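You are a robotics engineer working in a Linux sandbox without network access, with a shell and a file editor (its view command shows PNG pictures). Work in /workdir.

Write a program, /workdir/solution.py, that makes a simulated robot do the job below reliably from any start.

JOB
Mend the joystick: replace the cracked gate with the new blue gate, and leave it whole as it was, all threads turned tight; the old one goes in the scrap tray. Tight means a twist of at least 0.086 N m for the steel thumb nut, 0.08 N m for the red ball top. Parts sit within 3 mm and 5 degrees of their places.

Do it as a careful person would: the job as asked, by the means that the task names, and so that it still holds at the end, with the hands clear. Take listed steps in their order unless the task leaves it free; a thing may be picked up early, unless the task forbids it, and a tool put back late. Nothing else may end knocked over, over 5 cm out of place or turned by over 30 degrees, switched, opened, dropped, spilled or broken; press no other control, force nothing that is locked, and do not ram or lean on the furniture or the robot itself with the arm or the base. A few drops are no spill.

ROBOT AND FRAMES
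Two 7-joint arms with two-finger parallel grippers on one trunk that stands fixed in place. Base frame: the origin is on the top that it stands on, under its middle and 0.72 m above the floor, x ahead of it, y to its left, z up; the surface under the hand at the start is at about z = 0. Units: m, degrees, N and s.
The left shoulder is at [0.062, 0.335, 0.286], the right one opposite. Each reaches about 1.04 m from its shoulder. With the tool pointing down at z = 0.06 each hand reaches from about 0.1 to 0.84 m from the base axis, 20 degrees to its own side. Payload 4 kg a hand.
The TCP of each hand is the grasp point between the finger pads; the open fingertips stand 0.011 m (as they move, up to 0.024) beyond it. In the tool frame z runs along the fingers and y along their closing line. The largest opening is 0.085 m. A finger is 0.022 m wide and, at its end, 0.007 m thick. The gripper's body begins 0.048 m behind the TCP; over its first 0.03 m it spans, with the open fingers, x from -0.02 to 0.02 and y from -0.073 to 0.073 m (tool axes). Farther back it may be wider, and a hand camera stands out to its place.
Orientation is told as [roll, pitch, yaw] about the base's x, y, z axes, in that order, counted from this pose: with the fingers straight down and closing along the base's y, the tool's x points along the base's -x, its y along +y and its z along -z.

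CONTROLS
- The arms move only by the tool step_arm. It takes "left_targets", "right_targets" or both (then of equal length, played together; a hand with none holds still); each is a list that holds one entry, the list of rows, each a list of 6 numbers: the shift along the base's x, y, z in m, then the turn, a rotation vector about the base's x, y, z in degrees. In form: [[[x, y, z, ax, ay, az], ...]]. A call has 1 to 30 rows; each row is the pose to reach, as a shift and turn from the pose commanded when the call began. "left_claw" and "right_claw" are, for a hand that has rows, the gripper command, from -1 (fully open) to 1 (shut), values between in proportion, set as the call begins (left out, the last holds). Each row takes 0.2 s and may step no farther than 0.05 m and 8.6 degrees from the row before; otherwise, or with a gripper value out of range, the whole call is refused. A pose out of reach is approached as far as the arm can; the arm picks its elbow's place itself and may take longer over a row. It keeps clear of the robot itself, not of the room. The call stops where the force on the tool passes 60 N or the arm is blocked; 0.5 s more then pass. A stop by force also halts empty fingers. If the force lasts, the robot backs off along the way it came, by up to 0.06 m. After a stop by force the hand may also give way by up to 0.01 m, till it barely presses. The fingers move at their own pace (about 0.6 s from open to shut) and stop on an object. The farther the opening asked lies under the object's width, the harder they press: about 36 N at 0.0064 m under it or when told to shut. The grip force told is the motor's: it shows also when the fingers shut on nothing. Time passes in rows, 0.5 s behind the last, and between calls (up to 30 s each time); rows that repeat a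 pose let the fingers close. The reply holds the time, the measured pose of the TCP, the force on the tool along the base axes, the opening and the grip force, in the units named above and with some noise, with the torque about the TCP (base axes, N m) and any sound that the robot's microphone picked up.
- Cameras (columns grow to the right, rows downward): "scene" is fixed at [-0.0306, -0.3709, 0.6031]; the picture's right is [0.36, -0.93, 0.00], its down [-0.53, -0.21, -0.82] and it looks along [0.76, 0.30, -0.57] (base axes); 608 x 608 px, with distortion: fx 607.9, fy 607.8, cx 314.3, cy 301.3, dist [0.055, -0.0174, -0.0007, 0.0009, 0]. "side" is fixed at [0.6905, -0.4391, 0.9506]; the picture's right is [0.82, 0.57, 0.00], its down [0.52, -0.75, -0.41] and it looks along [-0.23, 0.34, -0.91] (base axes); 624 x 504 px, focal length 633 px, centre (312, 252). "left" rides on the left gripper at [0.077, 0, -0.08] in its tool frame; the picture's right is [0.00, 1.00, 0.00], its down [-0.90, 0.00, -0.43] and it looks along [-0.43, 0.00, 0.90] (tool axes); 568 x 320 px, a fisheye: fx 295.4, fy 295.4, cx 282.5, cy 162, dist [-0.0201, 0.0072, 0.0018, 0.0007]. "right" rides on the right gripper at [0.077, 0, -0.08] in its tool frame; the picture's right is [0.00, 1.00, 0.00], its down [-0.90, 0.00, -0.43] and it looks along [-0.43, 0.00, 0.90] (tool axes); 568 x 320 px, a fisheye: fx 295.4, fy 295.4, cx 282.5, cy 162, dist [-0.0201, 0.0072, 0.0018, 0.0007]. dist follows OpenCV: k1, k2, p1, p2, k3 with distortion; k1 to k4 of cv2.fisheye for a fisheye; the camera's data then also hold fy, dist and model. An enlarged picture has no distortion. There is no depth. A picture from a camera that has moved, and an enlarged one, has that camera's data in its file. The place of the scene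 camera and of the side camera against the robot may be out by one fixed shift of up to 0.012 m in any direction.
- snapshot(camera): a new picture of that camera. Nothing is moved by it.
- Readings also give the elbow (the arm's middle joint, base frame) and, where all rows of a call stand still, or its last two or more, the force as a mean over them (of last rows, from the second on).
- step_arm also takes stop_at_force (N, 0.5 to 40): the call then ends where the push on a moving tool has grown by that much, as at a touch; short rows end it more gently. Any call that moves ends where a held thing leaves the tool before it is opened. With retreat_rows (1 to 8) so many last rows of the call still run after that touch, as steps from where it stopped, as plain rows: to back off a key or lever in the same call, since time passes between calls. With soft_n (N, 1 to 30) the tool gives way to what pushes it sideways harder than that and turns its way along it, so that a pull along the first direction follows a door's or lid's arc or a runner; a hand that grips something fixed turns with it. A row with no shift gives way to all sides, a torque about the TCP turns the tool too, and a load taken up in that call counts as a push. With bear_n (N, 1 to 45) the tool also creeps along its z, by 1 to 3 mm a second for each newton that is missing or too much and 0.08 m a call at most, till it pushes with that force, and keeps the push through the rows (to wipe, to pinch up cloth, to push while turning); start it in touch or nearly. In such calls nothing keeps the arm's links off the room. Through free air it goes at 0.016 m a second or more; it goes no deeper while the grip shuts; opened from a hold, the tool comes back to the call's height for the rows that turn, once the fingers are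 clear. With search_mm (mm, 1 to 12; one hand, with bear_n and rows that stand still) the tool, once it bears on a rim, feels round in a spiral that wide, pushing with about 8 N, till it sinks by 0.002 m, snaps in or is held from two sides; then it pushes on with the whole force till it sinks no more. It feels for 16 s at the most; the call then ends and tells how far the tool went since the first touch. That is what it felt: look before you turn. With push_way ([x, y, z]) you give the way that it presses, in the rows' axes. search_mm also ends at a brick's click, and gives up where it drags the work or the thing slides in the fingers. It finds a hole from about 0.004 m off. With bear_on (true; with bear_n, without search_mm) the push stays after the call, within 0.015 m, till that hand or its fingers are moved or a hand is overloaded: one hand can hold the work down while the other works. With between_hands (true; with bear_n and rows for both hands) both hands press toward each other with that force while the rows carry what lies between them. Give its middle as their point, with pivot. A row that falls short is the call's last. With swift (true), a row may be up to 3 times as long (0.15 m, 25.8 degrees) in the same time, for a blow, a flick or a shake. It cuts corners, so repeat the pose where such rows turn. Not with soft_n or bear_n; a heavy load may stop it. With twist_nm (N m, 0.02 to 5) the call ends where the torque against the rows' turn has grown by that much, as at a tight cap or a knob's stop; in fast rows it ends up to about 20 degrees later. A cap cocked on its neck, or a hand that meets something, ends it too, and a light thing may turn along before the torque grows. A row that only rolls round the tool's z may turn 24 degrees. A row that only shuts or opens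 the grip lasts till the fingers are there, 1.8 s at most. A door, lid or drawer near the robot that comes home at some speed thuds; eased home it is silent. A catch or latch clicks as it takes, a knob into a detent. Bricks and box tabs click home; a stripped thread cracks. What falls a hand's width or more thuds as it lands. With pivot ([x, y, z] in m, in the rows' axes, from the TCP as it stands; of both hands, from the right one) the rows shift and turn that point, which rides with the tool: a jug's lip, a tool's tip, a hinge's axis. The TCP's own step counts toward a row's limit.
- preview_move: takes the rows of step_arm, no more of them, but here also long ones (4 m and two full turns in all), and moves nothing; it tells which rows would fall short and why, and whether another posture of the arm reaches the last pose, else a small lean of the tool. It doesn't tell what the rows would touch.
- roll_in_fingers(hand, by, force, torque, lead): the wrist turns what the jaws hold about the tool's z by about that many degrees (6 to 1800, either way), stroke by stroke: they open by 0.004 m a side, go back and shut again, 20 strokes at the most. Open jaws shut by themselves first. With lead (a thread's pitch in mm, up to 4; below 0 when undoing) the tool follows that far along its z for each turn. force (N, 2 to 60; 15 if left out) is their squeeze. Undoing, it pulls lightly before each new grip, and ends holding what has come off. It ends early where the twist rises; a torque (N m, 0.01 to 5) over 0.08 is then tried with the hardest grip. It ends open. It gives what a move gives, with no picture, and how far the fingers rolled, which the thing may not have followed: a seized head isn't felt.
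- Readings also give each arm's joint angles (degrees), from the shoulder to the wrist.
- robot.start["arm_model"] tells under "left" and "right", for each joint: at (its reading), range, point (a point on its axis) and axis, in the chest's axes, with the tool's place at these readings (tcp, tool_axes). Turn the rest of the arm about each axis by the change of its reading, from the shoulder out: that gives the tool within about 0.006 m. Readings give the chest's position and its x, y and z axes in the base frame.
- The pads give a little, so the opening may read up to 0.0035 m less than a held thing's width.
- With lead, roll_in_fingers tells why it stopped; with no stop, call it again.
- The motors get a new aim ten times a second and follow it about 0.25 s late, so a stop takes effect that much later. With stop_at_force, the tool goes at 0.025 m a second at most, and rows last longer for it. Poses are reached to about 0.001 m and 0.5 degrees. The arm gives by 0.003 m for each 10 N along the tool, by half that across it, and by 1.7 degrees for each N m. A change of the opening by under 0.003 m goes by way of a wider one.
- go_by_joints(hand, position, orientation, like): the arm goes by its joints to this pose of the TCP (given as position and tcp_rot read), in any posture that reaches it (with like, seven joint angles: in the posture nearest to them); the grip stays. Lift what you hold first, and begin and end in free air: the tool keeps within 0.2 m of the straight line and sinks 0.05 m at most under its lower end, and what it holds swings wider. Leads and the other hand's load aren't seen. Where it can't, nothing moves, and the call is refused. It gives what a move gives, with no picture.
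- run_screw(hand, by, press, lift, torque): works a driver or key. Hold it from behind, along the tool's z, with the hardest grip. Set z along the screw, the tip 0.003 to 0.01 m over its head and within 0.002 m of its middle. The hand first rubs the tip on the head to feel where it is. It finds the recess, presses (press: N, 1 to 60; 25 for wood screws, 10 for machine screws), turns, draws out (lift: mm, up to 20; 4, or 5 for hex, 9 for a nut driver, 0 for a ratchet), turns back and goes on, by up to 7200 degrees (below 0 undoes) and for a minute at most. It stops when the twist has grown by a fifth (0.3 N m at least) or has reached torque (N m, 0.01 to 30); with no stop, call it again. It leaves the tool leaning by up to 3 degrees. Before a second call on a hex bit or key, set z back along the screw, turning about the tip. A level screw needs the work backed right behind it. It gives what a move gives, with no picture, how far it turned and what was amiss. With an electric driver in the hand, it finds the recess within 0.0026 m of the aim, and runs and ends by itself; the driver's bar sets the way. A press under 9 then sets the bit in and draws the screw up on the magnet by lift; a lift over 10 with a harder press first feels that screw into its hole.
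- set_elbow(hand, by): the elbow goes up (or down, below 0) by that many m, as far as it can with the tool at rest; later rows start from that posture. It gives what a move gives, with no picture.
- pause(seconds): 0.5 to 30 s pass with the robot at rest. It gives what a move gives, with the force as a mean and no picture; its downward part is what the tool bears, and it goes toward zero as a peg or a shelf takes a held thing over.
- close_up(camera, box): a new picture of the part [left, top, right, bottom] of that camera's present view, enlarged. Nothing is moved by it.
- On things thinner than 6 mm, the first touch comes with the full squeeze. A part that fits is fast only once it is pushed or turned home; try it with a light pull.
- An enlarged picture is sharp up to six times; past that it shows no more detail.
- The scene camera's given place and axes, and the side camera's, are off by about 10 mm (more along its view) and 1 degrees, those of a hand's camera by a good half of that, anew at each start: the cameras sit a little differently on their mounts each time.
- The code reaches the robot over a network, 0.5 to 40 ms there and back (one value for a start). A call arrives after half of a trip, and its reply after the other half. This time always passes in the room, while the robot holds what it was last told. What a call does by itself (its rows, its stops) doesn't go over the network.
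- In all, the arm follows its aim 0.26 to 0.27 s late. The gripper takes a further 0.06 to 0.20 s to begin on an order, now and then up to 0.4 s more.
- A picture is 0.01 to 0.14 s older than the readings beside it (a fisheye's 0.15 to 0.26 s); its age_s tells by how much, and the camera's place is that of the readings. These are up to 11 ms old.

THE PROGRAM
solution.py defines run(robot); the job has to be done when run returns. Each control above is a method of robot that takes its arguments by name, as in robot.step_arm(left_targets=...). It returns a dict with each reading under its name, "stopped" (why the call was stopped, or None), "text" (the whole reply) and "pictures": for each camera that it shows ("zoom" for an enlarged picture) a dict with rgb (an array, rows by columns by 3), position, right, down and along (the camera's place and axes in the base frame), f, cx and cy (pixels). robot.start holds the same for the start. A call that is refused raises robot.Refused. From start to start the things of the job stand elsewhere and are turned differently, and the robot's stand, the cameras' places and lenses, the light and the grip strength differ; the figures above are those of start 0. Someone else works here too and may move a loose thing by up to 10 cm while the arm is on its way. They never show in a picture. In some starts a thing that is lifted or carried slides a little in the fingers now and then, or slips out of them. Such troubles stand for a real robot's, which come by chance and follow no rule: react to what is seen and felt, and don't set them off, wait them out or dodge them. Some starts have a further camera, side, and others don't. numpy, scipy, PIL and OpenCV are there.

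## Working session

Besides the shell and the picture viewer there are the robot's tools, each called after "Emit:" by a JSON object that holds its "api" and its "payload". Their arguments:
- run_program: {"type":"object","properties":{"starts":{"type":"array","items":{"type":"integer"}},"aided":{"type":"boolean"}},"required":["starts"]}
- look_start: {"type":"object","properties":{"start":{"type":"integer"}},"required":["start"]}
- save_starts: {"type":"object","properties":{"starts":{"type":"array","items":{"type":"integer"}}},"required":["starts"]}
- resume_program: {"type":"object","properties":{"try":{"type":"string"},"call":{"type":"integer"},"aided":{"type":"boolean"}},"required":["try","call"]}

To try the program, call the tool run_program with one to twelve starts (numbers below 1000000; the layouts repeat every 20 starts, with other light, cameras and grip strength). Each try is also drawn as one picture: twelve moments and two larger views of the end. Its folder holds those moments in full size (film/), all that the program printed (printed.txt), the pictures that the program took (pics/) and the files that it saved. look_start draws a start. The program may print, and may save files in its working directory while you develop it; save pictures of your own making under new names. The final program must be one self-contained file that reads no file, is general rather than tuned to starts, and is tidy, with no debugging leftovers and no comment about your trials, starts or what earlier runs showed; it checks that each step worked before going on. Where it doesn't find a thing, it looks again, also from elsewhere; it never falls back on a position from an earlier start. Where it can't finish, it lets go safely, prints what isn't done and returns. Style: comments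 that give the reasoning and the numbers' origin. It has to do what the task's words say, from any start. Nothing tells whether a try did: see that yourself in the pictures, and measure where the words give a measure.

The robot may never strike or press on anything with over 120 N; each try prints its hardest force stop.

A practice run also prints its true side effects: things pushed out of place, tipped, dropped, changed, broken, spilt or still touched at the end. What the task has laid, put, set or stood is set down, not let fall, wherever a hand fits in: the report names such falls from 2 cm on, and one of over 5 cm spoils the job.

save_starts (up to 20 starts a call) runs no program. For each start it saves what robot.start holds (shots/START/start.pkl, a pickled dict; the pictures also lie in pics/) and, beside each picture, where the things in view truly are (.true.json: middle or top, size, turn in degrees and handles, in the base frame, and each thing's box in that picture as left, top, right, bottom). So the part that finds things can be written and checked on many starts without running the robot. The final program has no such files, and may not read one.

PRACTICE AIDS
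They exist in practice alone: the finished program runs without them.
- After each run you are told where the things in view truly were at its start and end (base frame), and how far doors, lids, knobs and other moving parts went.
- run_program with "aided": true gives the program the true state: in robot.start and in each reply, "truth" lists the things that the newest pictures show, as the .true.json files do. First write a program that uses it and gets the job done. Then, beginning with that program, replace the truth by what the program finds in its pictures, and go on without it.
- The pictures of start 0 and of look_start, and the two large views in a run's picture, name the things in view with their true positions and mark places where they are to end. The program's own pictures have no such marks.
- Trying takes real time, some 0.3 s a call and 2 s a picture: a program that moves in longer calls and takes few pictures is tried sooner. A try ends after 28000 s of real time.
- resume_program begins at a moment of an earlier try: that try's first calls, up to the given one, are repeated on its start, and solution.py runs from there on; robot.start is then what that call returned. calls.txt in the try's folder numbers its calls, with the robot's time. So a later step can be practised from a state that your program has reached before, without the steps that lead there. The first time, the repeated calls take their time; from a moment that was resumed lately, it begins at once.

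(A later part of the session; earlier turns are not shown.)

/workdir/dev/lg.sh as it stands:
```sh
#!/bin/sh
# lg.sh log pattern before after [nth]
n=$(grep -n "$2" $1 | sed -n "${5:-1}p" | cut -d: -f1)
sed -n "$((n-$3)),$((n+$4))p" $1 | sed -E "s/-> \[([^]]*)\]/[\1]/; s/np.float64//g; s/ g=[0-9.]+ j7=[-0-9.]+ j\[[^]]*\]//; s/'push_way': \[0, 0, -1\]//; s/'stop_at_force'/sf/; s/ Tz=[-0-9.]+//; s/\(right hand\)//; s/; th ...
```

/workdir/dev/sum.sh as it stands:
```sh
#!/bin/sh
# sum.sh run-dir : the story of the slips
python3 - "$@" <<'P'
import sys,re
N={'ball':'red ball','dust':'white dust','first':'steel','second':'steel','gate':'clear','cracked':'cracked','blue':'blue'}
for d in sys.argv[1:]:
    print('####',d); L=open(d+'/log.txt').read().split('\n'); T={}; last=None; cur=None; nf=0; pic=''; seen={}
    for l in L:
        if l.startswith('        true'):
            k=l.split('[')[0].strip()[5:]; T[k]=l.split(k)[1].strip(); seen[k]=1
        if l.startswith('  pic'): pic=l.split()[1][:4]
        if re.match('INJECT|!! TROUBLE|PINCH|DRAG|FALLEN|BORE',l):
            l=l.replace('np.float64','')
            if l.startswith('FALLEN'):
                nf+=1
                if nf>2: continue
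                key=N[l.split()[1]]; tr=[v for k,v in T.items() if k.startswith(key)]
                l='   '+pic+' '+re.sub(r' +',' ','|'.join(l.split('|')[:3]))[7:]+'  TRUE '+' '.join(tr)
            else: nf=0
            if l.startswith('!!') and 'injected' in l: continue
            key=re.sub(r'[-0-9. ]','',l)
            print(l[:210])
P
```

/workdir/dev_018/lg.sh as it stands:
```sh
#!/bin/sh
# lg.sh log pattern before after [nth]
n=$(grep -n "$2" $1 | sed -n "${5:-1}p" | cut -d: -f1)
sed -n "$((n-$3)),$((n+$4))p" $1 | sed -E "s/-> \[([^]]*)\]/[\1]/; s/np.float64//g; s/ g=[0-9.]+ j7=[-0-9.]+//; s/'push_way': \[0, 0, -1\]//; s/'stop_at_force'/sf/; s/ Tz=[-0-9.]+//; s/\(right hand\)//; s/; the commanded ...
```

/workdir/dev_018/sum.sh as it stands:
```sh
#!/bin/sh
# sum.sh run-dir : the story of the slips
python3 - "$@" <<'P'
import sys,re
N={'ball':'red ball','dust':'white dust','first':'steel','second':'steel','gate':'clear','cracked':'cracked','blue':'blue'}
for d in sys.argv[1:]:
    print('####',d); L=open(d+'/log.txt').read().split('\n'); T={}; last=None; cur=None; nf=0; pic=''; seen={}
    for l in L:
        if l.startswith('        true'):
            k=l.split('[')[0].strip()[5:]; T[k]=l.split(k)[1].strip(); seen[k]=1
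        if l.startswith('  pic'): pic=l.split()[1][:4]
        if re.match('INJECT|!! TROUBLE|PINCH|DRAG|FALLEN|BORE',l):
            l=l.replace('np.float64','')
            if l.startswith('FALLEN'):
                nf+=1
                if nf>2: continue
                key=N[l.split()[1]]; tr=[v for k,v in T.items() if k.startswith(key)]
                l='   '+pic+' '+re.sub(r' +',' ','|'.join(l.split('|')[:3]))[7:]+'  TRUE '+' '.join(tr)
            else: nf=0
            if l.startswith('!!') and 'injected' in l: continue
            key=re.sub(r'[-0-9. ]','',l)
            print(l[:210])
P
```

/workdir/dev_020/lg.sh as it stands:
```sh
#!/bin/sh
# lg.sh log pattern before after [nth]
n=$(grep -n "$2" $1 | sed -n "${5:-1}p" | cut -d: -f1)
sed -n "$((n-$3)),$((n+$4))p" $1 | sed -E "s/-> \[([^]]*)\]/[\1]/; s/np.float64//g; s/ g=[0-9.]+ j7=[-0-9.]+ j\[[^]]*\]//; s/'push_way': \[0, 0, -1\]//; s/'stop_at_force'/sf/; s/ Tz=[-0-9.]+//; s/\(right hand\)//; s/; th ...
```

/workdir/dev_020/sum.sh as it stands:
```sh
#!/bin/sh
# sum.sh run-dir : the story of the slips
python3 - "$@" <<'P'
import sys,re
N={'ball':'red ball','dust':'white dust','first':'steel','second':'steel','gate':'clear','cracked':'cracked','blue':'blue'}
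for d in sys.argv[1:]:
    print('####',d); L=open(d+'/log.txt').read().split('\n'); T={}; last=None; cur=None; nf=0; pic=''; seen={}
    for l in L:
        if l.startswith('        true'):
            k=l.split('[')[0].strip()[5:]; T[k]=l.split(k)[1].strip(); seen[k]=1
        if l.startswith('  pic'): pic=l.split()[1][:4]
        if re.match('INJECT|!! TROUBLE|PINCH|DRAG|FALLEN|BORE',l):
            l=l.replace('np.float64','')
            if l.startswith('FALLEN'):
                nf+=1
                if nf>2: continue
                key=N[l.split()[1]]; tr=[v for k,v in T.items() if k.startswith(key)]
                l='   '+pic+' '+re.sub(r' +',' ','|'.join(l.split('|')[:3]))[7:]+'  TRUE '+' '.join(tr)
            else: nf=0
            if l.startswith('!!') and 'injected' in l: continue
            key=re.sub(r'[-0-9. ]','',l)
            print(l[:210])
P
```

```bash
cd /workdir && sh dev/sum.sh runs/020_start208 runs/020_start210 runs/020_start211 runs/020_start214 | cut -c1-230
```

```text
#### runs/020_start208
INJECT first thumb nut case [  68. -130.] z 41
   p018 first thumb nut [ 615. -280. 41.] | 0.89 [ 615.2 -280.9 14.5] t3 1 | 0.89 [ 615.4 -280.9 14.5] t4 1   TRUE [0.615, -0.28, 0.013] 50.0 0 [0.547, -0.11, 0.059] 0.0 0
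INJECT cracked gate case [-68.  -4.] z 104
   p031 cracked gate [ 480. -155. 105.] | 0.78 [ 402.9 -154.4 28.2] t14 1 | 0.77 [ 403. -154.4 28.2] t14 1   TRUE [0.403, -0.154, 0.027] -91.0 13
   p034 cracked gate [ 404. -155. 23.] | 0.86 [ 402.5 -154.3 27.8] t13 1 | 0.86 [ 402.5 -154.3 27.8] t13 1   TRUE [0.403, -0.154, 0.027] -91.0 13
PINCH cracked gate [ 398.6 -154.4   44.5] [ -1. -13.   0.] 0 0.054
   p037 cracked gate [ 372. -292. 7.] | 0.87 [ 371.4 -291.9 13. ] t1 1 | 0.87 [ 371.5 -291.9 13. ] t1 1   TRUE [0.372, -0.292, 0.012] 179.0 0
INJECT blue gate case [ 0. -1.] z 81
   p050 blue gate [ 548. -152. 81.] | 0.82 [ 547.1 -151. 42.9] t2 1 | 0.81 [ 547.1 -151.1 42.9] t1 1   TRUE [0.548, -0.151, 0.042] 1.0 0
INJECT gate cover case [  1. -68.] z 105
   p061 gate cover [ 548. -219. 104.] | 0.45 [ 548.2 -230.9 40.3] t60 0 | 0.43 [ 549. -210.5 32.9] t67 0   TRUE [0.549, -0.239, 0.047] 0.0 45
   p064 gate cover [ 546. -179. 102.] | 0.69 [ 497.8 -149.8 33.4] t71 0 | 0.52 [ 545.7 -233.4 29.7] t55 0   TRUE [0.549, -0.239, 0.047] 0.0 45
!! TROUBLE gate cover the gate cover was not found
   p120 gate cover [ 548. -219. 104.] | 0.47 [ 548.7 -225.7 22. ] t63 0 | 0.42 [ 545.6 -182.6 100.1] t67 1   TRUE [0.549, -0.239, 0.047] 0.0 45
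   p123 gate cover [ 546. -180. 99.] | 0.70 [ 482.6 -140.1 12.8] t69 0 | 0.67 [ 486. -156.4 21.2] t69 0   TRUE [0.549, -0.239, 0.047] 0.0 45
DRAG gate cover [-0.06997007 -0.00204681  0.        ] 11 False
   p151 gate cover [ 485. -130. 59.] | 0.63 [ 444.6 -144.7 9.4] t75 0 | 0.63 [ 499. -155.5 40.2] t86 0   TRUE [0.549, -0.239, 0.047] 0.0 45
   p154 gate cover [ 431. -121. 71.] | 0.69 [ 398.2 -155.4 18.6] t6 0 | 0.69 [ 398.3 -155.3 18.9] t8 0   TRUE [0.549, -0.239, 0.047] 0.0 45
DRAG gate cover [-0.00267175  0.06994899  0.        ] 0 False
!! TROUBLE gate cover there is no way to get at the gate cover
   p180 gate cover [466. -54. 36.] | 0.74 [ 434.3 -127. 17. ] t68 0 | 0.64 [ 442.8 -135.7 3.2] t73 0   TRUE [0.549, -0.239, 0.047] 0.0 45
   p183 gate cover [423. -62. 31.] | 0.57 [390.9 -95.1 1.2] t78 0 | 0.51 [ 398.3 -154.7 15.7] t8 0   TRUE [0.549, -0.239, 0.047] 0.0 45
DRAG gate cover [0.00049987 0.06999822 0.        ] 0 False
!! TROUBLE gate cover there is no way to get at the gate cover
   p216 gate cover [414. -56. 39.] | 0.48 [ 399.1 -155. 17.3] t9 0 | 0.46 [ 397.8 -154.8 15.8] t6 0   TRUE [0.549, -0.239, 0.047] 0.0 45
   p220 gate cover [ 392. -156. 5.] | 0.73 [ 398. -155.3 17.9] t4 0 | 0.73 [ 398. -155.3 17.8] t5 0   TRUE [0.549, -0.239, 0.047] 0.0 45
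!! TROUBLE gate cover the gate cover was not found
   p261 gate cover [414. -56. 39.] | 0.48 [ 397.9 -154.9 15.4] t7 0 | 0.47 [ 398. -154.9 15.7] t7 0   TRUE [0.549, -0.239, 0.047] 0.0 45
   p265 gate cover [ 392. -156. 5.] | 0.73 [ 398. -155.5 18. ] t6 0 | 0.73 [ 398.1 -155.5 18.1] t7 0   TRUE [0.549, -0.239, 0.047] 0.0 45
!! TROUBLE gate cover the gate cover was not found
   p315 gate cover [414. -56. 39.] | 0.53 [395.2 -94.3 6.1] t77 0 | 0.48 [ 398.6 -155. 16.8] t8 0   TRUE [0.549, -0.239, 0.047] 0.0 45
   p318 gate cover [442. -34. 32.] | 0.58 [419. -53.7 39.3] t76 1 | 0.56 [396.4 -47.2 20.2] t80 0   TRUE [0.549, -0.239, 0.047] 0.0 45
DRAG gate cover [0.00071079 0.06999639 0.        ] 0 False
!! TROUBLE gate cover there is no way to get at the gate cover
   p322 gate cover [419. -57. 39.] | 0.49 [ 398.6 -154.8 16.3] t7 0 | 0.48 [411.7 -94. 7.9] t62 0   TRUE [0.549, -0.239, 0.047] 0.0 45
   p326 gate cover [ 546. -152. 26.] | 0.66 [ 493.9 -145.1 22.9] t70 0 | 0.62 [ 499.9 -141.6 39.6] t71 0   TRUE [0.549, -0.239, 0.047] 0.0 45
!! TROUBLE gate cover the gate cover was not found
#### runs/020_start210
INJECT first thumb nut case [-33. -42.] z 74
   p051 first thumb nut [ 608. -267. 73.] | 0.50 [ 595.7 -276.6 44.8] t99 1 | 0.48 [ 598.6 -267.9 35.9] t90 0   TRUE [0.598, -0.272, 0.047] 114.0 90 [0.609, -0.178, 0.059] 8.0 0
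DRAG first thumb nut None 0 False
!! TROUBLE first thumb nut there is no way to get at the first thumb nut
   p055 first thumb nut [ 590. -279. 46.] | 0.56 [ 596. -276.4 43.9] t95 0 | 0.47 [ 598.8 -266.9 40.6] t89 0   TRUE [0.598, -0.272, 0.047] 114.0 90 [0.609, -0.178, 0.059] 8.0 0
   p059 first thumb nut [ 449. -209. 21.] | 0.47 [ 490.2 -222.6 30.8] t102 1 | 0.49 [ 434.7 -173.2 19.5] t32 0   TRUE [0.598, -0.272, 0.047] 114.0 90 [0.609, -0.178, 0.059] 8.0 0
!! TROUBLE first thumb nut the first thumb nut was not found
   p099 first thumb nut [ 590. -279. 46.] | 0.57 [ 596.3 -276.4 43.7] t94 0 | 0.40 [ 647.2 -311.1 4.5] t132 0   TRUE [0.598, -0.272, 0.047] 114.0 90 [0.609, -0.178, 0.059] 8.0 0
   p103 first thumb nut [435. -49. 264.] | 0.27 [ 462.1 -103.2 -17.4] t123 0 | 0.26 [ 459.7 -105.5 32.9] t95 1   TRUE [0.598, -0.272, 0.047] 114.0 90 [0.609, -0.178, 0.059] 8.0 0
!! TROUBLE first thumb nut the first thumb nut was not found
   p140 first thumb nut [ 590. -279. 46.] | 0.58 [ 596. -276.1 45.3] t95 1 | 0.49 [ 600.1 -268.3 37.9] t94 0   TRUE [0.598, -0.272, 0.047] 114.0 90 [0.609, -0.178, 0.059] 8.0 0
DRAG first thumb nut None 0 False
!! TROUBLE first thumb nut there is no way to get at the first thumb nut
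   p144 first thumb nut [ 590. -279. 46.] | 0.61 [ 598.9 -274.5 43.1] t87 0 | 0.57 [ 596.1 -276.1 44.3] t95 1   TRUE [0.598, -0.272, 0.047] 114.0 90 [0.609, -0.178, 0.059] 8.0 0
DRAG first thumb nut None 0 False
!! TROUBLE first thumb nut there is no way to get at the first thumb nut
   p148 first thumb nut [ 591. -279. 45.] | 0.57 [ 596.1 -276.4 43.9] t95 0 | 0.47 [ 596.8 -268.1 36.5] t85 0   TRUE [0.598, -0.272, 0.047] 114.0 90 [0.609, -0.178, 0.059] 8.0 0
   p152 first thumb nut [ 432. -133. 21.] | 0.54 [ 434.7 -172.9 19.4] t39 0 | 0.56 [ 435.5 -173.3 18.7] t21 0   TRUE [0.598, -0.272, 0.047] 114.0 90 [0.609, -0.178, 0.059] 8.0 0
!! TROUBLE first thumb nut the first thumb nut was not found
   p186 first thumb nut [ 591. -279. 45.] | 0.59 [ 596.1 -276.5 44.3] t95 1 | 0.42 [ 598.8 -273.1 49.5] t174 1   TRUE [0.598, -0.272, 0.047] 114.0 90 [0.609, -0.178, 0.059] 8.0 0
DRAG first thumb nut None 0 False
!! TROUBLE first thumb nut there is no way to get at the first thumb nut
#### runs/020_start211
INJECT ball top case [  6. -38.] z 100
   p014 ball top [ 626. -224. 100.] | 0.95 [ 625.2 -224.8 80.6] t2 1  TRUE [0.625, -0.225, 0.081] 61.0 0
INJECT dust sleeve case [-1. -0.] z 95
   p021 dust sleeve [ 615. -187. 95.] | 0.79 [ 615.4 -186.9 67.6] t0 1 | 0.79 [ 615.5 -186.9 67.9] t0 1   TRUE [0.616, -0.187, 0.067] 5.0 0
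INJECT first thumb nut case [  75. -111.] z 29
   p029 first thumb nut [ 702. -289. 30.] | 0.88 [ 702.3 -289.7 14.5] t8 1 | 0.88 [ 702.3 -289.6 14.4] t8 1   TRUE [0.702, -0.289, 0.013] 31.0 0 [0.611, -0.147, 0.059] 7.0 0
INJECT second thumb nut case [ -9. 118.] z 16
   p036 second thumb nut [593. -71. 16.] | 0.90 [593.2 -71. 14.3] t5 1 | 0.90 [593.3 -71.2 14.3] t5 1   TRUE [0.711, -0.295, 0.013] 23.0 0 [0.593, -0.071, 0.013] -158.0 0
INJECT gate cover case [-129. -108.] z 62
   p043 gate cover [ 499. -308. 62.] | 0.76 [ 498.8 -308.6 10.5] t1 1 | 0.76 [ 498.8 -308.6 10.6] t1 1   TRUE [0.499, -0.309, 0.01] -44.0 0
INJECT second thumb nut case [-5. 82.] z 62
   p068 second thumb nut [ 601. -106. 62.] | 0.41 [ 547.6 -128.2 47.3] t111 0 | 0.35 [ 551.8 -143.4 45.5] t71 0   TRUE [0.711, -0.295, 0.013] 23.0 0 [0.661, 0.025, 0.01] 83.0 90
   p072 second thumb nut [ 626. -329. 7.] | 0.55 [ 629.4 -334. 2.1] t145 0 | 0.55 [ 587.5 -308.9 31.2] t162 0   TRUE [0.711, -0.295, 0.013] 23.0 0 [0.661, 0.025, 0.01] 83.0 90
!! TROUBLE second thumb nut the second thumb nut was not found
   p105 second thumb nut [ 601. -106. 62.] | 0.40 [ 548.3 -127.9 49.9] t110 0 | 0.32 [ 552.3 -144.5 48. ] t88 0   TRUE [0.711, -0.295, 0.013] 23.0 0 [0.661, 0.025, 0.01] 83.0 90
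   p109 second thumb nut [687. -26. 251.] | 0.33 [669.6 -52.2 9.7] t87 0 | 0.29 [666.5 4.6 42.3] t52 0   TRUE [0.711, -0.295, 0.013] 23.0 0 [0.661, 0.025, 0.01] 83.0 90
!! TROUBLE second thumb nut the second thumb nut was not found
   p142 second thumb nut [ 601. -106. 62.] | 0.35 [ 548.6 -128.5 48.3] t106 0 | 0.33 [ 568.8 -138.6 53.8] t119 1   TRUE [0.711, -0.295, 0.013] 23.0 0 [0.661, 0.025, 0.01] 83.0 90
   p146 second thumb nut [ 614. -186. 53.] | 0.50 [ 613.8 -187.1 47.1] t6 0 | 0.44 [ 614.6 -186.4 45.9] t40 0   TRUE [0.711, -0.295, 0.013] 23.0 0 [0.661, 0.025, 0.01] 83.0 90
!! TROUBLE second thumb nut the second thumb nut was not found
   p180 second thumb nut [ 601. -106. 62.] | 0.34 [ 550.9 -145.7 44.1] t105 0 | 0.32 [ 541.7 -150.7 60.5] t107 1   TRUE [0.711, -0.295, 0.013] 23.0 0 [0.661, 0.025, 0.01] 83.0 90
   p184 second thumb nut [687. -26. 251.] | 0.34 [666.7 5.1 42.2] t52 0 | 0.26 [ 6.685e+02 -1.000e-01 4.730e+01] t130 0   TRUE [0.711, -0.295, 0.013] 23.0 0 [0.661, 0.025, 0.01] 83.0 90
!! TROUBLE second thumb nut the second thumb nut was not found
   p217 second thumb nut [ 601. -106. 62.] | 0.34 [ 552.4 -146.2 46.6] t91 0 | 0.33 [ 548.5 -127.8 47.6] t100 0   TRUE [0.711, -0.295, 0.013] 23.0 0 [0.661, 0.025, 0.01] 83.0 90
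   p221 second thumb nut [ 633. -328. 7.] | 0.51 [ 629.2 -333.7 2.6] t147 0 | 0.51 [ 629.2 -333.8 2.3] t147 0   TRUE [0.711, -0.295, 0.013] 23.0 0 [0.661, 0.025, 0.01] 83.0 90
!! TROUBLE second thumb nut the second thumb nut was not found
   p254 second thumb nut [ 601. -106. 62.] | 0.41 [ 551. -123.1 48.3] t103 0 | 0.33 [ 551.8 -142.6 46.7] t82 0   TRUE [0.711, -0.295, 0.013] 23.0 0 [0.661, 0.025, 0.01] 83.0 90
   p258 second thumb nut [686. -27. 254.] | 0.33 [666.3 4.2 42.3] t52 0 | 0.23 [730.2 24.7 98.7] t89 0   TRUE [0.711, -0.295, 0.013] 23.0 0 [0.661, 0.025, 0.01] 83.0 90
!! TROUBLE second thumb nut the second thumb nut was not found
   p289 second thumb nut [ 601. -106. 62.] | 0.35 [ 547.1 -124.6 46.7] t109 0 | 0.34 [ 551.2 -144.1 43.1] t72 0   TRUE [0.711, -0.295, 0.013] 23.0 0 [0.661, 0.025, 0.01] 83.0 90
   p293 second thumb nut [ 626. -329. 7.] | 0.55 [ 584.7 -307.4 29.3] t167 1 | 0.54 [ 628.2 -333.1 1.9] t153 0   TRUE [0.711, -0.295, 0.013] 23.0 0 [0.661, 0.025, 0.01] 83.0 90
!! TROUBLE second thumb nut the second thumb nut was not found
#### runs/020_start214
INJECT ball top case [-13.  49.] z 78
   p014 ball top [ 586. -164. 78.]  TRUE [0.413, 0.066, 0.017] 4.0 55
   p018 ball top [ 686. -164. 78.]  TRUE [0.413, 0.066, 0.017] 4.0 55
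!! TROUBLE ball top the ball top was not found
   p043 ball top [ 586. -164. 78.]  TRUE [0.413, 0.066, 0.017] 4.0 55
   p047 ball top [599. -4. 11.] | 0.27 [607.2 -16.8 4.9] t86 0  TRUE [0.413, 0.066, 0.017] 4.0 55
!! TROUBLE ball top the ball top was not found
   p078 ball top [ 586. -164. 78.]  TRUE [0.413, 0.066, 0.017] 4.0 55
   p082 ball top [599. -4. 11.] | 0.27 [601.2 -4. 26.2] t15 0 | 0.23 [613.9 -13.8 20.3] t110 0  TRUE [0.413, 0.066, 0.017] 4.0 55
!! TROUBLE ball top the ball top was not found
   p113 ball top [ 586. -164. 78.]  TRUE [0.413, 0.066, 0.017] 4.0 55
   p117 ball top [599. -4. 11.] | 0.26 [613.2 -15.2 6.7] t116 0 | 0.25 [601.4 -1.8 27.2] t95 0  TRUE [0.413, 0.066, 0.017] 4.0 55
!! TROUBLE ball top the ball top was not found
   p148 ball top [ 586. -164. 78.]  TRUE [0.413, 0.066, 0.017] 4.0 55
   p152 ball top [599. -4. 11.] | 0.27 [610.7 -17. 6. ] t112 0 | 0.26 [626.4 -44.2 13. ] t113 0  TRUE [0.413, 0.066, 0.017] 4.0 55
!! TROUBLE ball top the ball top was not found
   p180 ball top [ 586. -164. 78.]  TRUE [0.413, 0.066, 0.017] 4.0 55
   p184 ball top [599. -4. 11.] | 0.28 [610.1 -16.5 9.3] t103 0 | 0.27 [600.9 -4.4 26.2] t18 0  TRUE [0.413, 0.066, 0.017] 4.0 55
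!! TROUBLE ball top the ball top was not found
   p215 ball top [ 586. -164. 78.]  TRUE [0.413, 0.066, 0.017] 4.0 55
   p219 ball top [599. -4. 11.] | 0.32 [607.1 -19.7 7.9] t50 0 | 0.25 [628.8 -43.1 13.4] t114 0  TRUE [0.413, 0.066, 0.017] 4.0 55
!! TROUBLE ball top the ball top was not found
```

```bash
cd /workdir && sh dev/sum.sh runs/020_start209 runs/020_start212 runs/020_start213 runs/020_start215 | cut -c1-230
```

```text
#### runs/020_start209
INJECT ball top case [  99. -108.] z 40
   p014 ball top [ 682. -279. 40.] | 0.90 [ 681.1 -279.7 22.8] t7 1  TRUE [0.682, -0.279, 0.023] -11.0 0
!! TROUBLE ball top the fingers did not close on the ball top
   p018 ball top [ 681. -280. 7.] | 0.92 [ 744.2 -285.1 23.5] t21 1  TRUE [0.745, -0.285, 0.023] -18.0 0
   p021 ball top [ 739. -286. 10.] | 0.92 [ 744.6 -285.3 23.3] t13 1  TRUE [0.745, -0.285, 0.023] -18.0 0
INJECT dust sleeve case [ 67. -79.] z 63
   p028 dust sleeve [ 650. -248. 63.] | 0.90 [ 649.9 -247.9 65.7] t1 1 | 0.90 [ 649.9 -248. 65.8] t1 1   TRUE [0.65, -0.248, 0.065] -1.0 0
INJECT second thumb nut case [ 139. -160.] z 17
   p037 second thumb nut [ 721. -330. 16.] | 0.85 [ 719.6 -331.1 14.3] t5 1 | 0.85 [ 720.4 -331.1 14.1] t8 1   TRUE [0.735, -0.286, 0.013] 17.0 0 [0.72, -0.33, 0.013] 20.0 0
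INJECT cracked gate case [-134.   12.] z 61
   p048 cracked gate [ 449. -157. 60.] | 0.89 [ 432.9 -160.9 28.6] t14 1 | 0.89 [ 433. -160.9 28.4] t14 1   TRUE [0.433, -0.161, 0.028] -92.0 13
PINCH cracked gate [ 428.8 -160.9   45.3] [ -2. -14.   0.] 0 0.054
   p051 cracked gate [ 400. -291. 7.] | 0.85 [ 400.7 -290.8 13.4] t1 1 | 0.85 [ 400.7 -290.8 13.4] t2 1   TRUE [0.401, -0.291, 0.012] 179.0 0
INJECT gate cover case [   2. -150.] z 63
   p067 gate cover [ 582. -320. 63.] | 0.76 [ 582.7 -319.7 11. ] t3 1 | 0.76 [ 582.7 -319.7 10.9] t2 1   TRUE [0.583, -0.319, 0.01] -1.0 0
INJECT first thumb nut case [ 83. -80.] z 63
   p083 first thumb nut [ 665. -250. 63.] | 0.87 [ 664.2 -250.1 58. ] t3 1 | 0.86 [ 664.3 -250.1 57.5] t2 1   TRUE [0.665, -0.25, 0.057] 19.0 0 [0.583, -0.129, 0.059] -14.0 0
INJECT dust sleeve case [  8. -10.] z 105
   p094 dust sleeve [ 591. -179. 105.] | 0.76 [ 597.1 -185.1 64.4] t103 1 | 0.75 [ 597.1 -185. 64.4] t103 1   TRUE [0.597, -0.185, 0.064] 57.0 103
PINCH dust sleeve [ 588.7 -176.3   81.9] [127.   0.   0.] 103 0.032
   p097 dust sleeve [ 675. -294. 7.] | 0.90 [ 675.1 -300.6 22.3] t0 1 | 0.89 [ 675.1 -300.7 22.3] t0 1   TRUE [0.676, -0.3, 0.021] 132.0 0
INJECT ball top case [ -97. -112.] z 38
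   p107 ball top [ 485. -281. 38.] | 0.95 [ 486. -279.9 23.5] t11 1 | 0.30 [ 494.5 -288.8 9. ] t2 0  TRUE [0.486, -0.28, 0.023] -12.0 0
#### runs/020_start212
INJECT dust sleeve case [-72. -33.] z 62
   p016 dust sleeve [ 552. -262. 62.] | 0.78 [ 539.2 -295.8 19. ] t106 1 | 0.78 [ 539.2 -295.8 19.1] t106 1   TRUE [0.54, -0.296, 0.018] -73.0 107
   p019 dust sleeve [ 552. -300. 23.] | 0.77 [ 539.4 -295.9 19.4] t106 1 | 0.76 [ 539.4 -295.9 19.6] t107 1   TRUE [0.54, -0.296, 0.018] -73.0 107
PINCH dust sleeve [ 527.4 -292.1   34.8] [-17. -25.   0.] 81 0.0152
   p022 dust sleeve [606. -45. 7.] | 0.89 [604.1 -44.8 22.7] t1 1 | 0.88 [604.3 -44.8 22.6] t1 1   TRUE [0.604, -0.045, 0.021] 26.0 0
INJECT gate cover case [  1. 112.] z 78
   p033 gate cover [549. -99. 78.] | 0.61 [ 550.1 -100.4 37.7] t31 1 | 0.61 [ 550.2 -100.4 38. ] t31 1   TRUE [0.55, -0.1, 0.036] -153.0 30
PINCH gate cover [545.5 -91.5  55.6] [-62.   0.  -0.] 31 0.058
   p036 gate cover [517. -64. 7.] | 0.80 [518.3 -64.1 11.1] t0 1 | 0.80 [518.2 -64. 11.1] t0 1   TRUE [0.519, -0.064, 0.01] 99.0 0
INJECT cracked gate case [-54.  45.] z 104
   p045 cracked gate [ 530. -183. 103.] | 0.90 [ 529.4 -183.3 56.7] t1 1 | 0.89 [ 529.5 -183.4 56.7] t1 1   TRUE [0.53, -0.183, 0.056] 77.0 0
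INJECT second thumb nut case [-22.  32.] z 77
   p066 second thumb nut [ 566. -181. 77.] | 0.85 [ 565.1 -181.1 59.6] t4 1 | 0.86 [ 565.3 -181. 59.7] t5 1   TRUE [0.722, -0.275, 0.013] 63.0 0 [0.565, -0.181, 0.059] 81.0 0
!! TROUBLE ball top the ball top did not run down to its seat
   p091 ball top [ 599. -198. 83.] | 0.96 [ 599.2 -198.6 99.4] t18 1 | 0.37 [ 609.1 -235. 54.9] t50 0  TRUE [0.599, -0.198, 0.099] 41.0 0
!! TROUBLE ball top the ball top did not run down to its seat
   p101 ball top [ 599. -198. 83.] | 0.96 [ 598.6 -197.9 98.9] t9 1 | 0.39 [ 609.1 -233.7 56.2] t46 0  TRUE [0.599, -0.198, 0.099] 65.0 0
!! TROUBLE ball top the ball top did not run down to its seat
   p110 ball top [ 597. -197. 83.] | 0.96 [ 597.6 -197.1 98.7] t9 1 | 0.39 [ 607.9 -233.2 55.8] t62 0  TRUE [0.598, -0.197, 0.099] 87.0 0
#### runs/020_start213
INJECT dust sleeve case [ 25. -74.] z 78
   p016 dust sleeve [ 596. -261. 78.] | 0.89 [ 595.8 -261. 66.1] t1 1 | 0.73 [ 595.5 -261.4 41.4] t177 0   TRUE [0.596, -0.261, 0.065] 3.0 0
INJECT second thumb nut case [-14. 107.] z 60
   p025 second thumb nut [545. -83. 60.] | 0.92 [546.7 -83.6 14.7] t5 1 | 0.92 [547.1 -83.7 14.6] t9 1   TRUE [0.678, -0.299, 0.013] 19.0 0 [0.546, -0.084, 0.013] -129.0 0
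!! TROUBLE gate cover it slipped out of the fingers
   p032 gate cover [ 461. -272. 62.] | 0.69 [ 457.5 -263.5 34.6] t24 1 | 0.67 [ 457.5 -263.6 34.8] t24 1   TRUE [0.457, -0.264, 0.034] -56.0 24
PINCH gate cover [ 444.8 -268.    50.9] [-146.    0.   12.] -21 0.058
!! TROUBLE gate cover the fingers met something over the gate cover
   p036 gate cover [ 459. -263. 32.] | 0.69 [ 457.6 -263.6 35. ] t24 1 | 0.68 [ 457.6 -263.6 34.7] t24 1   TRUE [0.457, -0.264, 0.034] -56.0 24
PINCH gate cover [ 444.8 -268.    51.2] [ 34.   0. -12.] 21 0.058
!! TROUBLE gate cover the fingers met something over the gate cover
   p040 gate cover [ 459. -264. 32.] | 0.71 [ 457.7 -263.7 34.9] t25 1 | 0.70 [ 457.6 -263.8 34.7] t24 1   TRUE [0.457, -0.264, 0.034] -56.0 24
PINCH gate cover [ 440.3 -271.2   48.9] [-147.    0.   13.] -21 0.058
   p043 gate cover [ 434. -295. 7.] | 0.80 [ 434. -296.4 10.9] t1 1 | 0.80 [ 434. -296.4 10.9] t1 1   TRUE [0.434, -0.296, 0.01] 3.0 0
INJECT blue gate case [107.  16.] z 69
   p064 blue gate [ 672. -166. 69.] | 0.85 [ 671.8 -166.7 62.3] t1 1 | 0.85 [ 671.7 -166.6 62.2] t1 1   TRUE [0.672, -0.167, 0.062] -13.0 0
INJECT second thumb nut case [-14. 112.] z 22
   p079 second thumb nut [545. -79. 22.] | 0.92 [545.4 -78.6 14.4] t5 1 | 0.92 [545.3 -79.4 14.9] t4 1   TRUE [0.678, -0.299, 0.013] 19.0 0 [0.545, -0.079, 0.013] -115.0 0
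INJECT ball top case [ -16. -105.] z 62
   p102 ball top [ 556. -294. 62.] | 0.88 [ 602.6 -291.7 25.5] t38 1 | 0.37 [ 601. -282.1 9.7] t6 0  TRUE [0.603, -0.292, 0.023] -161.0 157
   p105 ball top [ 606. -283. 14.] | 0.88 [ 603.1 -291.7 25. ] t17 1  TRUE [0.603, -0.292, 0.023] -161.0 157
BORE 0.61 [-0.38 -0.09  0.92]
PINCH ball top [ 605.7 -297.2   37.9] [116. -25.   0.] 150 0.035
   p108 ball top [ 589. -318. 7.] | 0.85 [ 590.2 -302.8 24.7] t15 1  TRUE [0.59, -0.302, 0.024] 24.0 81
BORE 0.03 [-0.3   0.95  0.1 ]
PINCH ball top [ 590.2 -302.8   39. ] [-87.   0.   0.] 90 0.035
   p111 ball top [ 588. -310. 7.] | 0.88 [ 592.9 -308.3 22.4] t21 1  TRUE [0.593, -0.308, 0.023] 25.0 0
#### runs/020_start215
INJECT second thumb nut case [-95. -24.] z 63
   p020 second thumb nut [ 511. -246. 63.] | 0.89 [ 513.2 -246.3 14.5] t11 1 | 0.89 [ 513.1 -246.2 14.6] t10 1   TRUE [0.735, -0.294, 0.013] 21.0 0 [0.512, -0.246, 0.013] 70.0 0
PINCH second thumb nut [ 510.7 -247.6   32.7] [-154.   15.    0.] 15 0.0197
   p023 second thumb nut [ 445. -309. 7.] | 0.91 [ 445.1 -310.4 14.3] t6 1 | 0.91 [ 445.3 -310.5 14.3] t8 1   TRUE [0.735, -0.294, 0.013] 21.0 0 [0.445, -0.31, 0.013] 138.0 0
INJECT blue gate case [255.  51.] z 62
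   p039 blue gate [ 841. -105. 64.] | 0.84 [ 841.6 -108.5 34.6] t36 1 | 0.75 [ 841.5 -108.3 35.2] t34 1   TRUE [0.842, -0.108, 0.033] -46.0 35
PINCH blue gate [ 852.  -112.5   49.7] [-137.   45.  -34.] 56 0.054
!! TROUBLE blue gate the fingers met something over the blue gate
   p043 blue gate [ 839. -107. 31.] | 0.85 [ 841.7 -108.7 34.5] t35 1 | 0.85 [ 841.8 -108.6 34.4] t36 1   TRUE [0.842, -0.108, 0.033] -46.0 35
DRAG blue gate [ 0.0624222  -0.03167757  0.        ] 4 False
   p046 blue gate [ 839. -107. 30.] | 0.80 [ 844.3 -112.7 19.4] t4 1 | 0.80 [ 844.3 -112.7 19.5] t3 1   TRUE [0.844, -0.112, 0.02] -30.0 0
   p049 blue gate [ 844. -113. 15.] | 0.90 [ 849.4 -111.2 21. ] t2 1 | 0.90 [ 849.6 -111.3 20.8] t1 1   TRUE [0.85, -0.111, 0.02] -44.0 0
INJECT gate cover case [-1. -0.] z 79
   p062 gate cover [ 600. -204. 79.] | 0.63 [ 600.4 -204.6 46.6] t3 0 | 0.62 [ 600.2 -203.8 45.5] t4 0   TRUE [0.6, -0.204, 0.05] 11.0 0
   p066 gate cover [ 601. -203. 55.] | 0.60 [ 600.4 -203.7 44.4] t9 0 | 0.60 [ 600.2 -203.8 46.9] t6 0   TRUE [0.6, -0.204, 0.05] 11.0 0
INJECT first thumb nut case [  8. -47.] z 76
   p092 first thumb nut [ 617. -248. 76.] | 0.56 [ 625.9 -258.6 60.9] t79 1 | 0.49 [ 628.1 -260.9 61.3] t102 1   TRUE [0.626, -0.259, 0.06] 44.0 78 [0.593, -0.165, 0.059] 107.0 0
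PINCH first thumb nut [ 630.  -263.3   78.9] [131. -15.   0.] 64 0.0197
   p095 first thumb nut [ 421. -261. 7.] | 0.90 [ 421.1 -262.6 14.3] t7 1 | 0.91 [ 421. -262.4 14.2] t5 1   TRUE [0.421, -0.262, 0.013] 170.0 0 [0.593, -0.165, 0.059] 107.0 0
INJECT dust sleeve case [-102.  -79.] z 30
   p106 dust sleeve [ 514. -300. 30.] | 0.87 [ 514. -299.2 22.6] t0 1 | 0.90 [ 514.1 -299.2 22. ] t1 1   TRUE [0.514, -0.299, 0.021] 6.0 0
```

```bash
cd /workdir && W=200 sh dev/lg.sh runs/020_start212/log.txt "did not run down" 75 6 1; grep -n "GRASP ball\|TIGHT\|HOME\|UNSCR" runs/020_start212/log.txt | cut -c1-200; ls runs/020_start212/ | grep ball | tail -30
```

```text
  t=1427.3 3x[-0.7, 0.6, 0.8] w44.0  [598.8, -198.3, 116.4] [0.0, 0.1, 33.9] F=[-0.09, 0.07, 0.06] o=44.1 
  t=1432.8 14x[0.0, 0.0, 0.0]/320   [598.7, -198.8, 115.5] [0.2, -0.2, -5.8] F=[-0.2, -0.6, 0.5] o=44.1 
  t=1434.2 1x[0.0, 0.0, 0.0] w0.0  [598.8, -198.4, 116.8] [0.2, -0.2, -5.9] F=[0.94, 0.48, 0.93] o=34.5 
  t=1439.3 14x[0.0, 0.0, 0.0]/320  {'twist_nm': 0.07} [598.9, -198.9, 115.7] [-0.1, -0.3, 33.8] F=[-0.6, -1.3, 0.6] o=34.5 
        true red ball top1 [0.6, -0.198, 0.104] 177.0 0
  t=1440.4 3x[0.6, -0.1, -1.1] w44.0  [600.0, -199.2, 115.8] [-0.1, -0.3, 33.9] F=[-0.28, 0.2, 0.24] o=43.9 
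  t=1445.7 14x[0.0, 0.0, 0.0]/320   [600.1, -199.4, 115.2] [-0.1, -0.1, -5.8] F=[-0.4, -0.1, -0.2] o=43.9 
  t=1446.8 1x[0.0, 0.0, 0.0] w0.0  [599.9, -198.5, 115.4] [0.0, -0.1, -5.8] F=[0.15, 0.8, 0.3] o=35.1 
  t=1452.0 14x[0.0, 0.0, 0.0]/320  {'twist_nm': 0.07} [599.9, -198.2, 114.5] [-0.1, -0.1, 33.8] F=[-0.2, 0.7, -0.1] o=35.1 
        true red ball top1 [0.6, -0.198, 0.103] -143.0 0
  t=1453.1 3x[-0.3, 0.4, -1.1] w44.0  [599.3, -198.5, 114.3] [0.0, -0.2, 33.8] F=[0.11, 0.05, -0.02] o=44.3 
  t=1458.4 14x[0.0, 0.0, 0.0]/320   [599.8, -199.0, 113.8] [0.0, -0.2, -6.0] F=[0.4, 1.4, -1.0] o=44.3 
  t=1459.6 1x[0.0, 0.0, 0.0] w0.0  [599.8, -198.6, 113.9] [0.0, -0.3, -6.0] F=[0.65, 0.85, 0.11] o=33.7 
  t=1464.8 14x[0.0, 0.0, 0.0]/320  {'twist_nm': 0.07} [599.7, -198.3, 113.1] [0.0, -0.4, 33.9] F=[-0.7, -0.6, 0.1] o=33.7 
        true red ball top1 [0.6, -0.198, 0.102] -103.0 0
  t=1466.5 3x[0.0, 0.0, -0.8] w44.0  [599.7, -198.3, 113.0] [0.0, -0.4, 34.0] F=[0.07, 0.25, -0.05] o=44.0 
  t=1472.4 14x[0.0, 0.0, 0.0]/320   [598.7, -197.5, 112.5] [0.2, -0.2, -6.1] F=[-0.8, 0.0, 0.9] o=44.0 
  t=1473.6 1x[0.0, 0.0, 0.0] w0.0  [599.1, -198.3, 113.1] [0.2, -0.1, -6.1] F=[-0.43, -0.24, 0.36] o=34.4 
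  t=1478.6 14x[0.0, 0.0, 0.0]/320  {'twist_nm': 0.07} [599.1, -198.7, 112.3] [-0.1, -0.4, 33.8] F=[2.9, -2.5, 0.0] o=34.4 
        true red ball top1 [0.599, -0.198, 0.101] -63.0 0
  t=1480.1 3x[-0.1, -0.0, -0.7] w44.0  [598.9, -198.5, 112.3] [0.1, -0.2, 33.9] F=[0.25, -0.21, -0.07] o=44.2 
  t=1485.3 14x[0.0, 0.0, 0.0]/320   [599.1, -198.7, 112.5] [0.1, -0.3, -6.1] F=[-0.1, 0.7, 0.3] o=44.2 
  t=1486.9 1x[0.0, 0.0, 0.0] w0.0  [599.4, -198.2, 112.9] [0.0, -0.3, -6.2] F=[-0.03, -0.32, 0.34] o=34.8 
  t=1491.5 20x[0.0, 0.0, 0.0]/160  {'twist_nm': 0.07} [599.4, -198.2, 112.5] [0.0, 0.0, -166.2] F=[2.4, -2.0, 1.6] o=34.8 
        true red ball top1 [0.599, -0.198, 0.101] 137.0 0
  t=1496.0 20x[0.0, 0.0, 0.0]/160  {'twist_nm': 0.07} [599.2, -198.4, 111.8] [0.0, -0.2, 33.6] F=[3.0, -0.6, 0.1] o=34.8 
        true blue gate1 [0.599, -0.198, 0.042] 27.0 0
        true white dust sleeve1 [0.599, -0.198, 0.067] 137.0 0
        true red ball top1 [0.599, -0.198, 0.1] -24.0 0
  t=1497.4 3x[0.1, 0.0, -0.8] w44.0  [599.0, -197.5, 111.5] [0.0, -0.1, 33.8] F=[0.47, -0.47, 0.23] o=44.3 
  t=1502.9 14x[0.0, 0.0, 0.0]/320   [599.1, -198.3, 110.8] [0.2, -0.2, -5.9] F=[-0.7, -0.4, -0.5] o=44.3 
  t=1504.0 1x[0.0, 0.0, 0.0] w0.0  [598.6, -198.1, 111.3] [0.2, -0.2, -6.0] F=[-0.1, -0.03, 0.53] o=34.1 
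  t=1508.6 20x[0.0, 0.0, 0.0]/160  {'twist_nm': 0.07} [599.5, -198.0, 111.1] [0.1, 0.2, -166.3] F=[3.5, 0.1, -0.6] o=34.1 
        true red ball top1 [0.599, -0.198, 0.1] 176.0 0
  t=1512.4 20x[0.0, 0.0, 0.0]/160  {'twist_nm': 0.07} [599.1, -198.7, 110.6] [0.0, 0.1, 74.4] F=[0.6, -1.5, 0.2] o=34.1 stopped in row 17 : the torque grew by the amount asked
        true steel thumb nut1 [0.617, -0.234, 0.059] 43.0 0
        true red ball top1 [0.599, -0.198, 0.099] 57.0 0
  t=1513.7 3x[0.3, 0.3, 0.4] w44.0  [599.5, -198.3, 111.4] [0.0, 0.1, 74.9] F=[0.18, 0.15, 0.35] o=44.1 
  t=1518.7 13x[0.0, 0.0, 0.0]/279   [599.4, -199.1, 111.5] [0.1, 0.0, -5.9] F=[-0.2, -0.2, 0.4] o=44.1 
  t=1520.4 1x[0.0, 0.0, 0.0] w0.0  [599.2, -198.4, 111.5] [0.0, 0.1, -5.8] F=[-0.24, 0.53, 0.42] o=34.8 
  t=1521.2 1x[0.0, 0.0, 0.0]/1   [599.2, -198.5, 111.4] [0.1, 0.2, -6.7] F=[-2.1, 2.0, 1.6] o=34.8 
        true red ball top1 [0.599, -0.198, 0.099] 56.0 0
  t=1521.9 1x[0.0, 0.0, 0.0]/1   [599.1, -198.5, 111.4] [0.1, -0.1, -7.7] F=[-1.5, 2.8, 0.3] o=34.8 
        true red ball top1 [0.599, -0.198, 0.099] 55.0 0
  t=1522.8 1x[0.0, 0.0, 0.0]/1   [599.1, -198.5, 111.4] [0.1, 0.0, -8.7] F=[-2.6, 2.6, -0.5] o=34.8 
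        true steel thumb nut1 [0.618, -0.234, 0.059] 43.0 0
        true red ball top1 [0.599, -0.198, 0.099] 54.0 0
  t=1523.6 1x[0.0, 0.0, 0.0]/1   [599.2, -198.5, 111.4] [0.1, 0.1, -9.5] F=[-1.8, 3.4, 0.6] o=34.8 
        true red ball top1 [0.599, -0.198, 0.099] 53.0 0
  t=1524.3 1x[0.0, 0.0, 0.0]/1   [599.2, -198.5, 111.4] [0.1, 0.1, -10.5] F=[-1.3, 3.3, 0.4] o=34.8 
        true red ball top1 [0.599, -0.198, 0.099] 52.0 0
  t=1525.1 1x[0.0, 0.0, 0.0]/1   [599.2, -198.5, 111.4] [0.1, 0.1, -11.7] F=[-1.6, 3.6, -0.3] o=34.8 
        true red ball top1 [0.599, -0.198, 0.099] 51.0 0
  t=1525.8 1x[0.0, 0.0, 0.0]/1   [599.2, -198.6, 111.4] [0.1, 0.2, -12.4] F=[-1.6, 3.8, -0.2] o=34.8 
  t=1526.6 1x[0.0, 0.0, 0.0]/1   [599.2, -198.6, 111.4] [0.1, 0.1, -13.6] F=[-1.1, 3.9, 1.8] o=34.8 
        true red ball top1 [0.599, -0.198, 0.099] 49.0 0
  t=1527.3 1x[0.0, 0.0, 0.0]/1   [599.2, -198.6, 111.4] [0.1, 0.1, -14.8] F=[0.5, 3.6, 0.0] o=34.8 
        true red ball top1 [0.599, -0.198, 0.099] 48.0 0
  t=1528.1 1x[0.0, 0.0, 0.0]/1   [599.1, -198.6, 111.4] [0.1, 0.1, -15.5] F=[1.5, 3.7, 0.2] o=34.8 
        true red ball top1 [0.599, -0.198, 0.099] 47.0 0
  t=1528.8 1x[0.0, 0.0, 0.0]/1   [599.1, -198.6, 111.4] [0.1, 0.0, -16.6] F=[0.8, 2.3, 0.6] o=34.8 
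        true red ball top1 [0.599, -0.198, 0.099] 46.0 0
  t=1529.6 1x[0.0, 0.0, 0.0]/1   [599.2, -198.6, 111.4] [0.0, 0.1, -17.7] F=[-1.7, 2.0, -0.1] o=34.8 
        true red ball top1 [0.599, -0.198, 0.099] 45.0 0
  t=1530.3 1x[0.0, 0.0, 0.0]/1   [599.2, -198.6, 111.4] [0.1, 0.1, -18.5] F=[0.0, 2.4, -0.1] o=34.8 
  t=1531.1 1x[0.0, 0.0, 0.0]/1   [599.2, -198.6, 111.4] [0.1, 0.1, -19.9] F=[-0.3, 0.9, 0.0] o=34.8 
        true red ball top1 [0.599, -0.198, 0.099] 43.0 0
  t=1531.8 1x[0.0, 0.0, 0.0]/1   [599.1, -198.6, 111.4] [0.1, 0.1, -20.6] F=[0.8, 2.6, 0.3] o=34.8 
        true red ball top1 [0.599, -0.198, 0.099] 42.0 0
  t=1532.6 1x[0.0, 0.0, 0.0]/1   [599.1, -198.7, 111.4] [0.1, 0.1, -21.7] F=[1.2, 1.7, -0.2] o=34.8 
        true red ball top1 [0.599, -0.198, 0.099] 41.0 0
  t=1533.3 1x[0.0, 0.0, 0.0]/1   [599.3, -198.6, 111.4] [0.0, 0.1, -22.3] F=[-1.6, 0.1, 1.2] o=34.8 
TIGHT ball top 5.95 [(0.2833333333333334)]
  pic p087_measure_grasp_ball
GRASP ball top False [  0.     0.   -28.45   1.37  -0.  ] [-0.27  0.06  2.18  0.61  0.  ] 0.85
!! TROUBLE ball top the ball top did not run down to its seat
  t=1535.6 4x[0.0, 0.0, 20.0]  {sf: 6} [599.3, -198.7, 111.4] [0.0, 0.2, -22.4] F=[-0.7, 0.6, 0.1] o=34.8 stopped in row 3 FORCE
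        true steel thumb nut1 [0.617, -0.234, 0.059] 43.0 0
  t=1537.0 1x[0.0, 0.0, 0.0] w43.8  [599.9, -199.6, 111.4] [0.1, 0.1, -22.9] F=[-0.04, -0.13, 0.09] o=44.0 
  t=1538.4 4x[0.0, 0.0, 20.0]  {sf: 6} [599.7, -198.6, 131.3] [0.1, 0.1, -22.9] F=[0.4, 0.4, -0.6] o=44.0 
  t=1539.2 1x[0.0, 0.0, 23.6]   [599.4, -200.1, 154.9] [0.1, 0.1, -23.0] F=[-0.7, -0.3, -0.3] o=44.0 
  t=1540.9 6x[-0.1, -0.1, 0.0]/39 w45.0  [598.8, -198.7, 154.8] [-0.1, -0.1, -62.4] F=[-0.3, -0.2, 0.2] o=44.0 
93:UNSCREWED 6.22
95:GRASP ball top False [  0.     0.   -28.27   0.     0.  ] [ 0.06  0.35 -1.02 -0.14  0.  ] 0.94
273:UNSCREWED 6.22
348:UNSCREWED 6.22
747:TIGHT second thumb nut 5.99 [np.float64(0.23)]
750:HOME second thumb nut [ 581.9 -163.5   52.2]
881:TIGHT first thumb nut 5.97 [np.float64(0.22666666666666668)]
884:HOME first thumb nut [ 618.3 -234.1   52.9]
942:GRASP ball top True [ -0.93   0.   -26.89   0.     0.  ] [ 0.72 -0.28  0.01 -0.   -0.  ] 1.0
951:GRASP ball top False [ -0.21  -0.28 -26.89  -0.    -0.  ] [-0.6  -0.11  0.24  1.37  0.  ] 0.96
1038:TIGHT ball top 5.95 [np.float64(0.2833333333333334)]
1040:GRASP ball top False [  0.     0.   -28.45   1.37  -0.  ] [-0.27  0.06  2.18  0.61  0.  ] 0.85
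1119:UNSCREWED 6.22
1121:GRASP ball top False [  0.     0.   -28.27   0.     0.  ] [-0.08  0.33  1.94  0.19  0.  ] 0.9
1130:GRASP ball top False [ -0.08   0.33 -26.33   0.19   0.  ] [ 0.21 -0.55 -0.54 -0.48  0.  ] 0.96
1141:GRASP ball top False [  0.13  -0.22 -26.87  -0.29   0.  ] [ 0.16  0.09 -0.76 -0.37  0.  ] 0.98
1225:TIGHT ball top 5.96 [np.float64(0.34333333333333327)]
1227:GRASP ball top False [  0.     0.   -27.96  -0.66   0.  ] [-0.06 -0.05  2.08  0.14  0.  ] 0.9
1305:UNSCREWED 6.22
1307:GRASP ball top False [  0.     0.   -28.47   0.     0.  ] [-0.27  0.3   0.94  0.62  0.  ] 0.94
1316:GRASP ball top False [ -0.27   0.3  -27.52   0.62   0.  ] [-0.05 -0.58  0.02  0.11  0.  ] 0.96
1448:TIGHT ball top 5.95 [np.float64(0.37333333333333335)]
1450:GRASP ball top False [  0.     0.   -28.55   0.73   0.  ] [-0.19 -0.03  2.13  0.43  0.  ] 0.94
1534:UNSCREWED 6.22
1536:GRASP ball top False [  0.     0.   -28.17   0.     0.  ] [-0.08  0.21  1.93  0.18  0.  ] 0.9
1545:GRASP ball top False [ -0.08   0.21 -26.23   0.18   0.  ] [ 0.1  -0.22 -0.28 -0.24  0.  ] 0.96
1564:GRASP ball top False [ 2.000e-02 -1.000e-02 -2.652e+01 -6.000e-02  0.000e+00] [ 0.21 -0.03 -0.85 -0.47  0.  ] 0.98
1651:TIGHT ball top 5.96 [np.float64(0.2933333333333334)]
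1653:GRASP ball top False [  0.     0.   -28.26  -0.53   0.  ] [-0.44 -0.33  1.45  0.99  0.  ] 0.9
1654:HOME ball top [ 597.3 -196.6   84.5]
p087_measure_grasp_ball.pkl
p087_measure_grasp_ball.png
p093_measure_grasp_ball.pkl
p093_measure_grasp_ball.png
p094_case_has_stayed_ball.pkl
p094_case_has_stayed_ball.png
p095_measure_grasp_ball.pkl
p095_measure_grasp_ball.png
p096_measure_grasp_ball.pkl
p096_measure_grasp_ball.png
p097_measure_grasp_ball.pkl
p097_measure_grasp_ball.png
p103_measure_grasp_ball.pkl
p103_measure_grasp_ball.png
p104_case_has_stayed_ball.pkl
p104_case_has_stayed_ball.png
p105_measure_grasp_ball.pkl
p105_measure_grasp_ball.png
p106_measure_grasp_ball.pkl
p106_measure_grasp_ball.png
p112_measure_grasp_ball.pkl
p112_measure_grasp_ball.png
p113_case_has_stayed_ball.pkl
p113_case_has_stayed_ball.png
p114_measure_grasp_ball.pkl
p114_measure_grasp_ball.png
p115_measure_grasp_ball.pkl
p115_measure_grasp_ball.png
p116_measure_grasp_ball.pkl
p116_measure_grasp_ball.png
```

```bash
cd /workdir && grep -h "HOME ball" runs/0*/log.txt | awk '{print $NF}' | tr -d ']' | sort -n | tr '\n' ' '; echo; grep -h "HOME .* nut" runs/01[4-9]*/log.txt runs/020*/log.txt | awk '{print $NF}' | tr -d ']' | sort -n | tr '\n' ' '; grep -c "did not run down" runs/*/log.txt | grep -v ":0"; grep CAL runs/020_start212/log.txt -A1
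```

```text
    83.3 83.4 83.5 83.6 83.6 83.7 83.8 83.9 84.1 84.2 84.3 84.5 84.6 84.7 84.9 
  51.2 51.9 51.9 52.1 52.1 52.1 52.1 52.2 52.3 52.3 52.4 52.4 52.4 52.5 52.5 52.7 52.7 52.8 52.8 52.9 52.9 52.9 52.9 52.9 53.1 53.1 53.2 53.2 53.2 53.3 53.3 53.4 53.5 53.5 53.7 53.8 54.1 54.4 runs/020_start212/log.txt:3
CAL [ 0.59983637 -0.19894912 27.53764394] [ 1.03935969e-03  6.24187841e-06 -1.33420389e-02 -8.98017105e-03
  2.75300419e-03  7.02176818e-04] 0.1801784072896794 [8, 8, 9, 8, 8, 6, 8]
```

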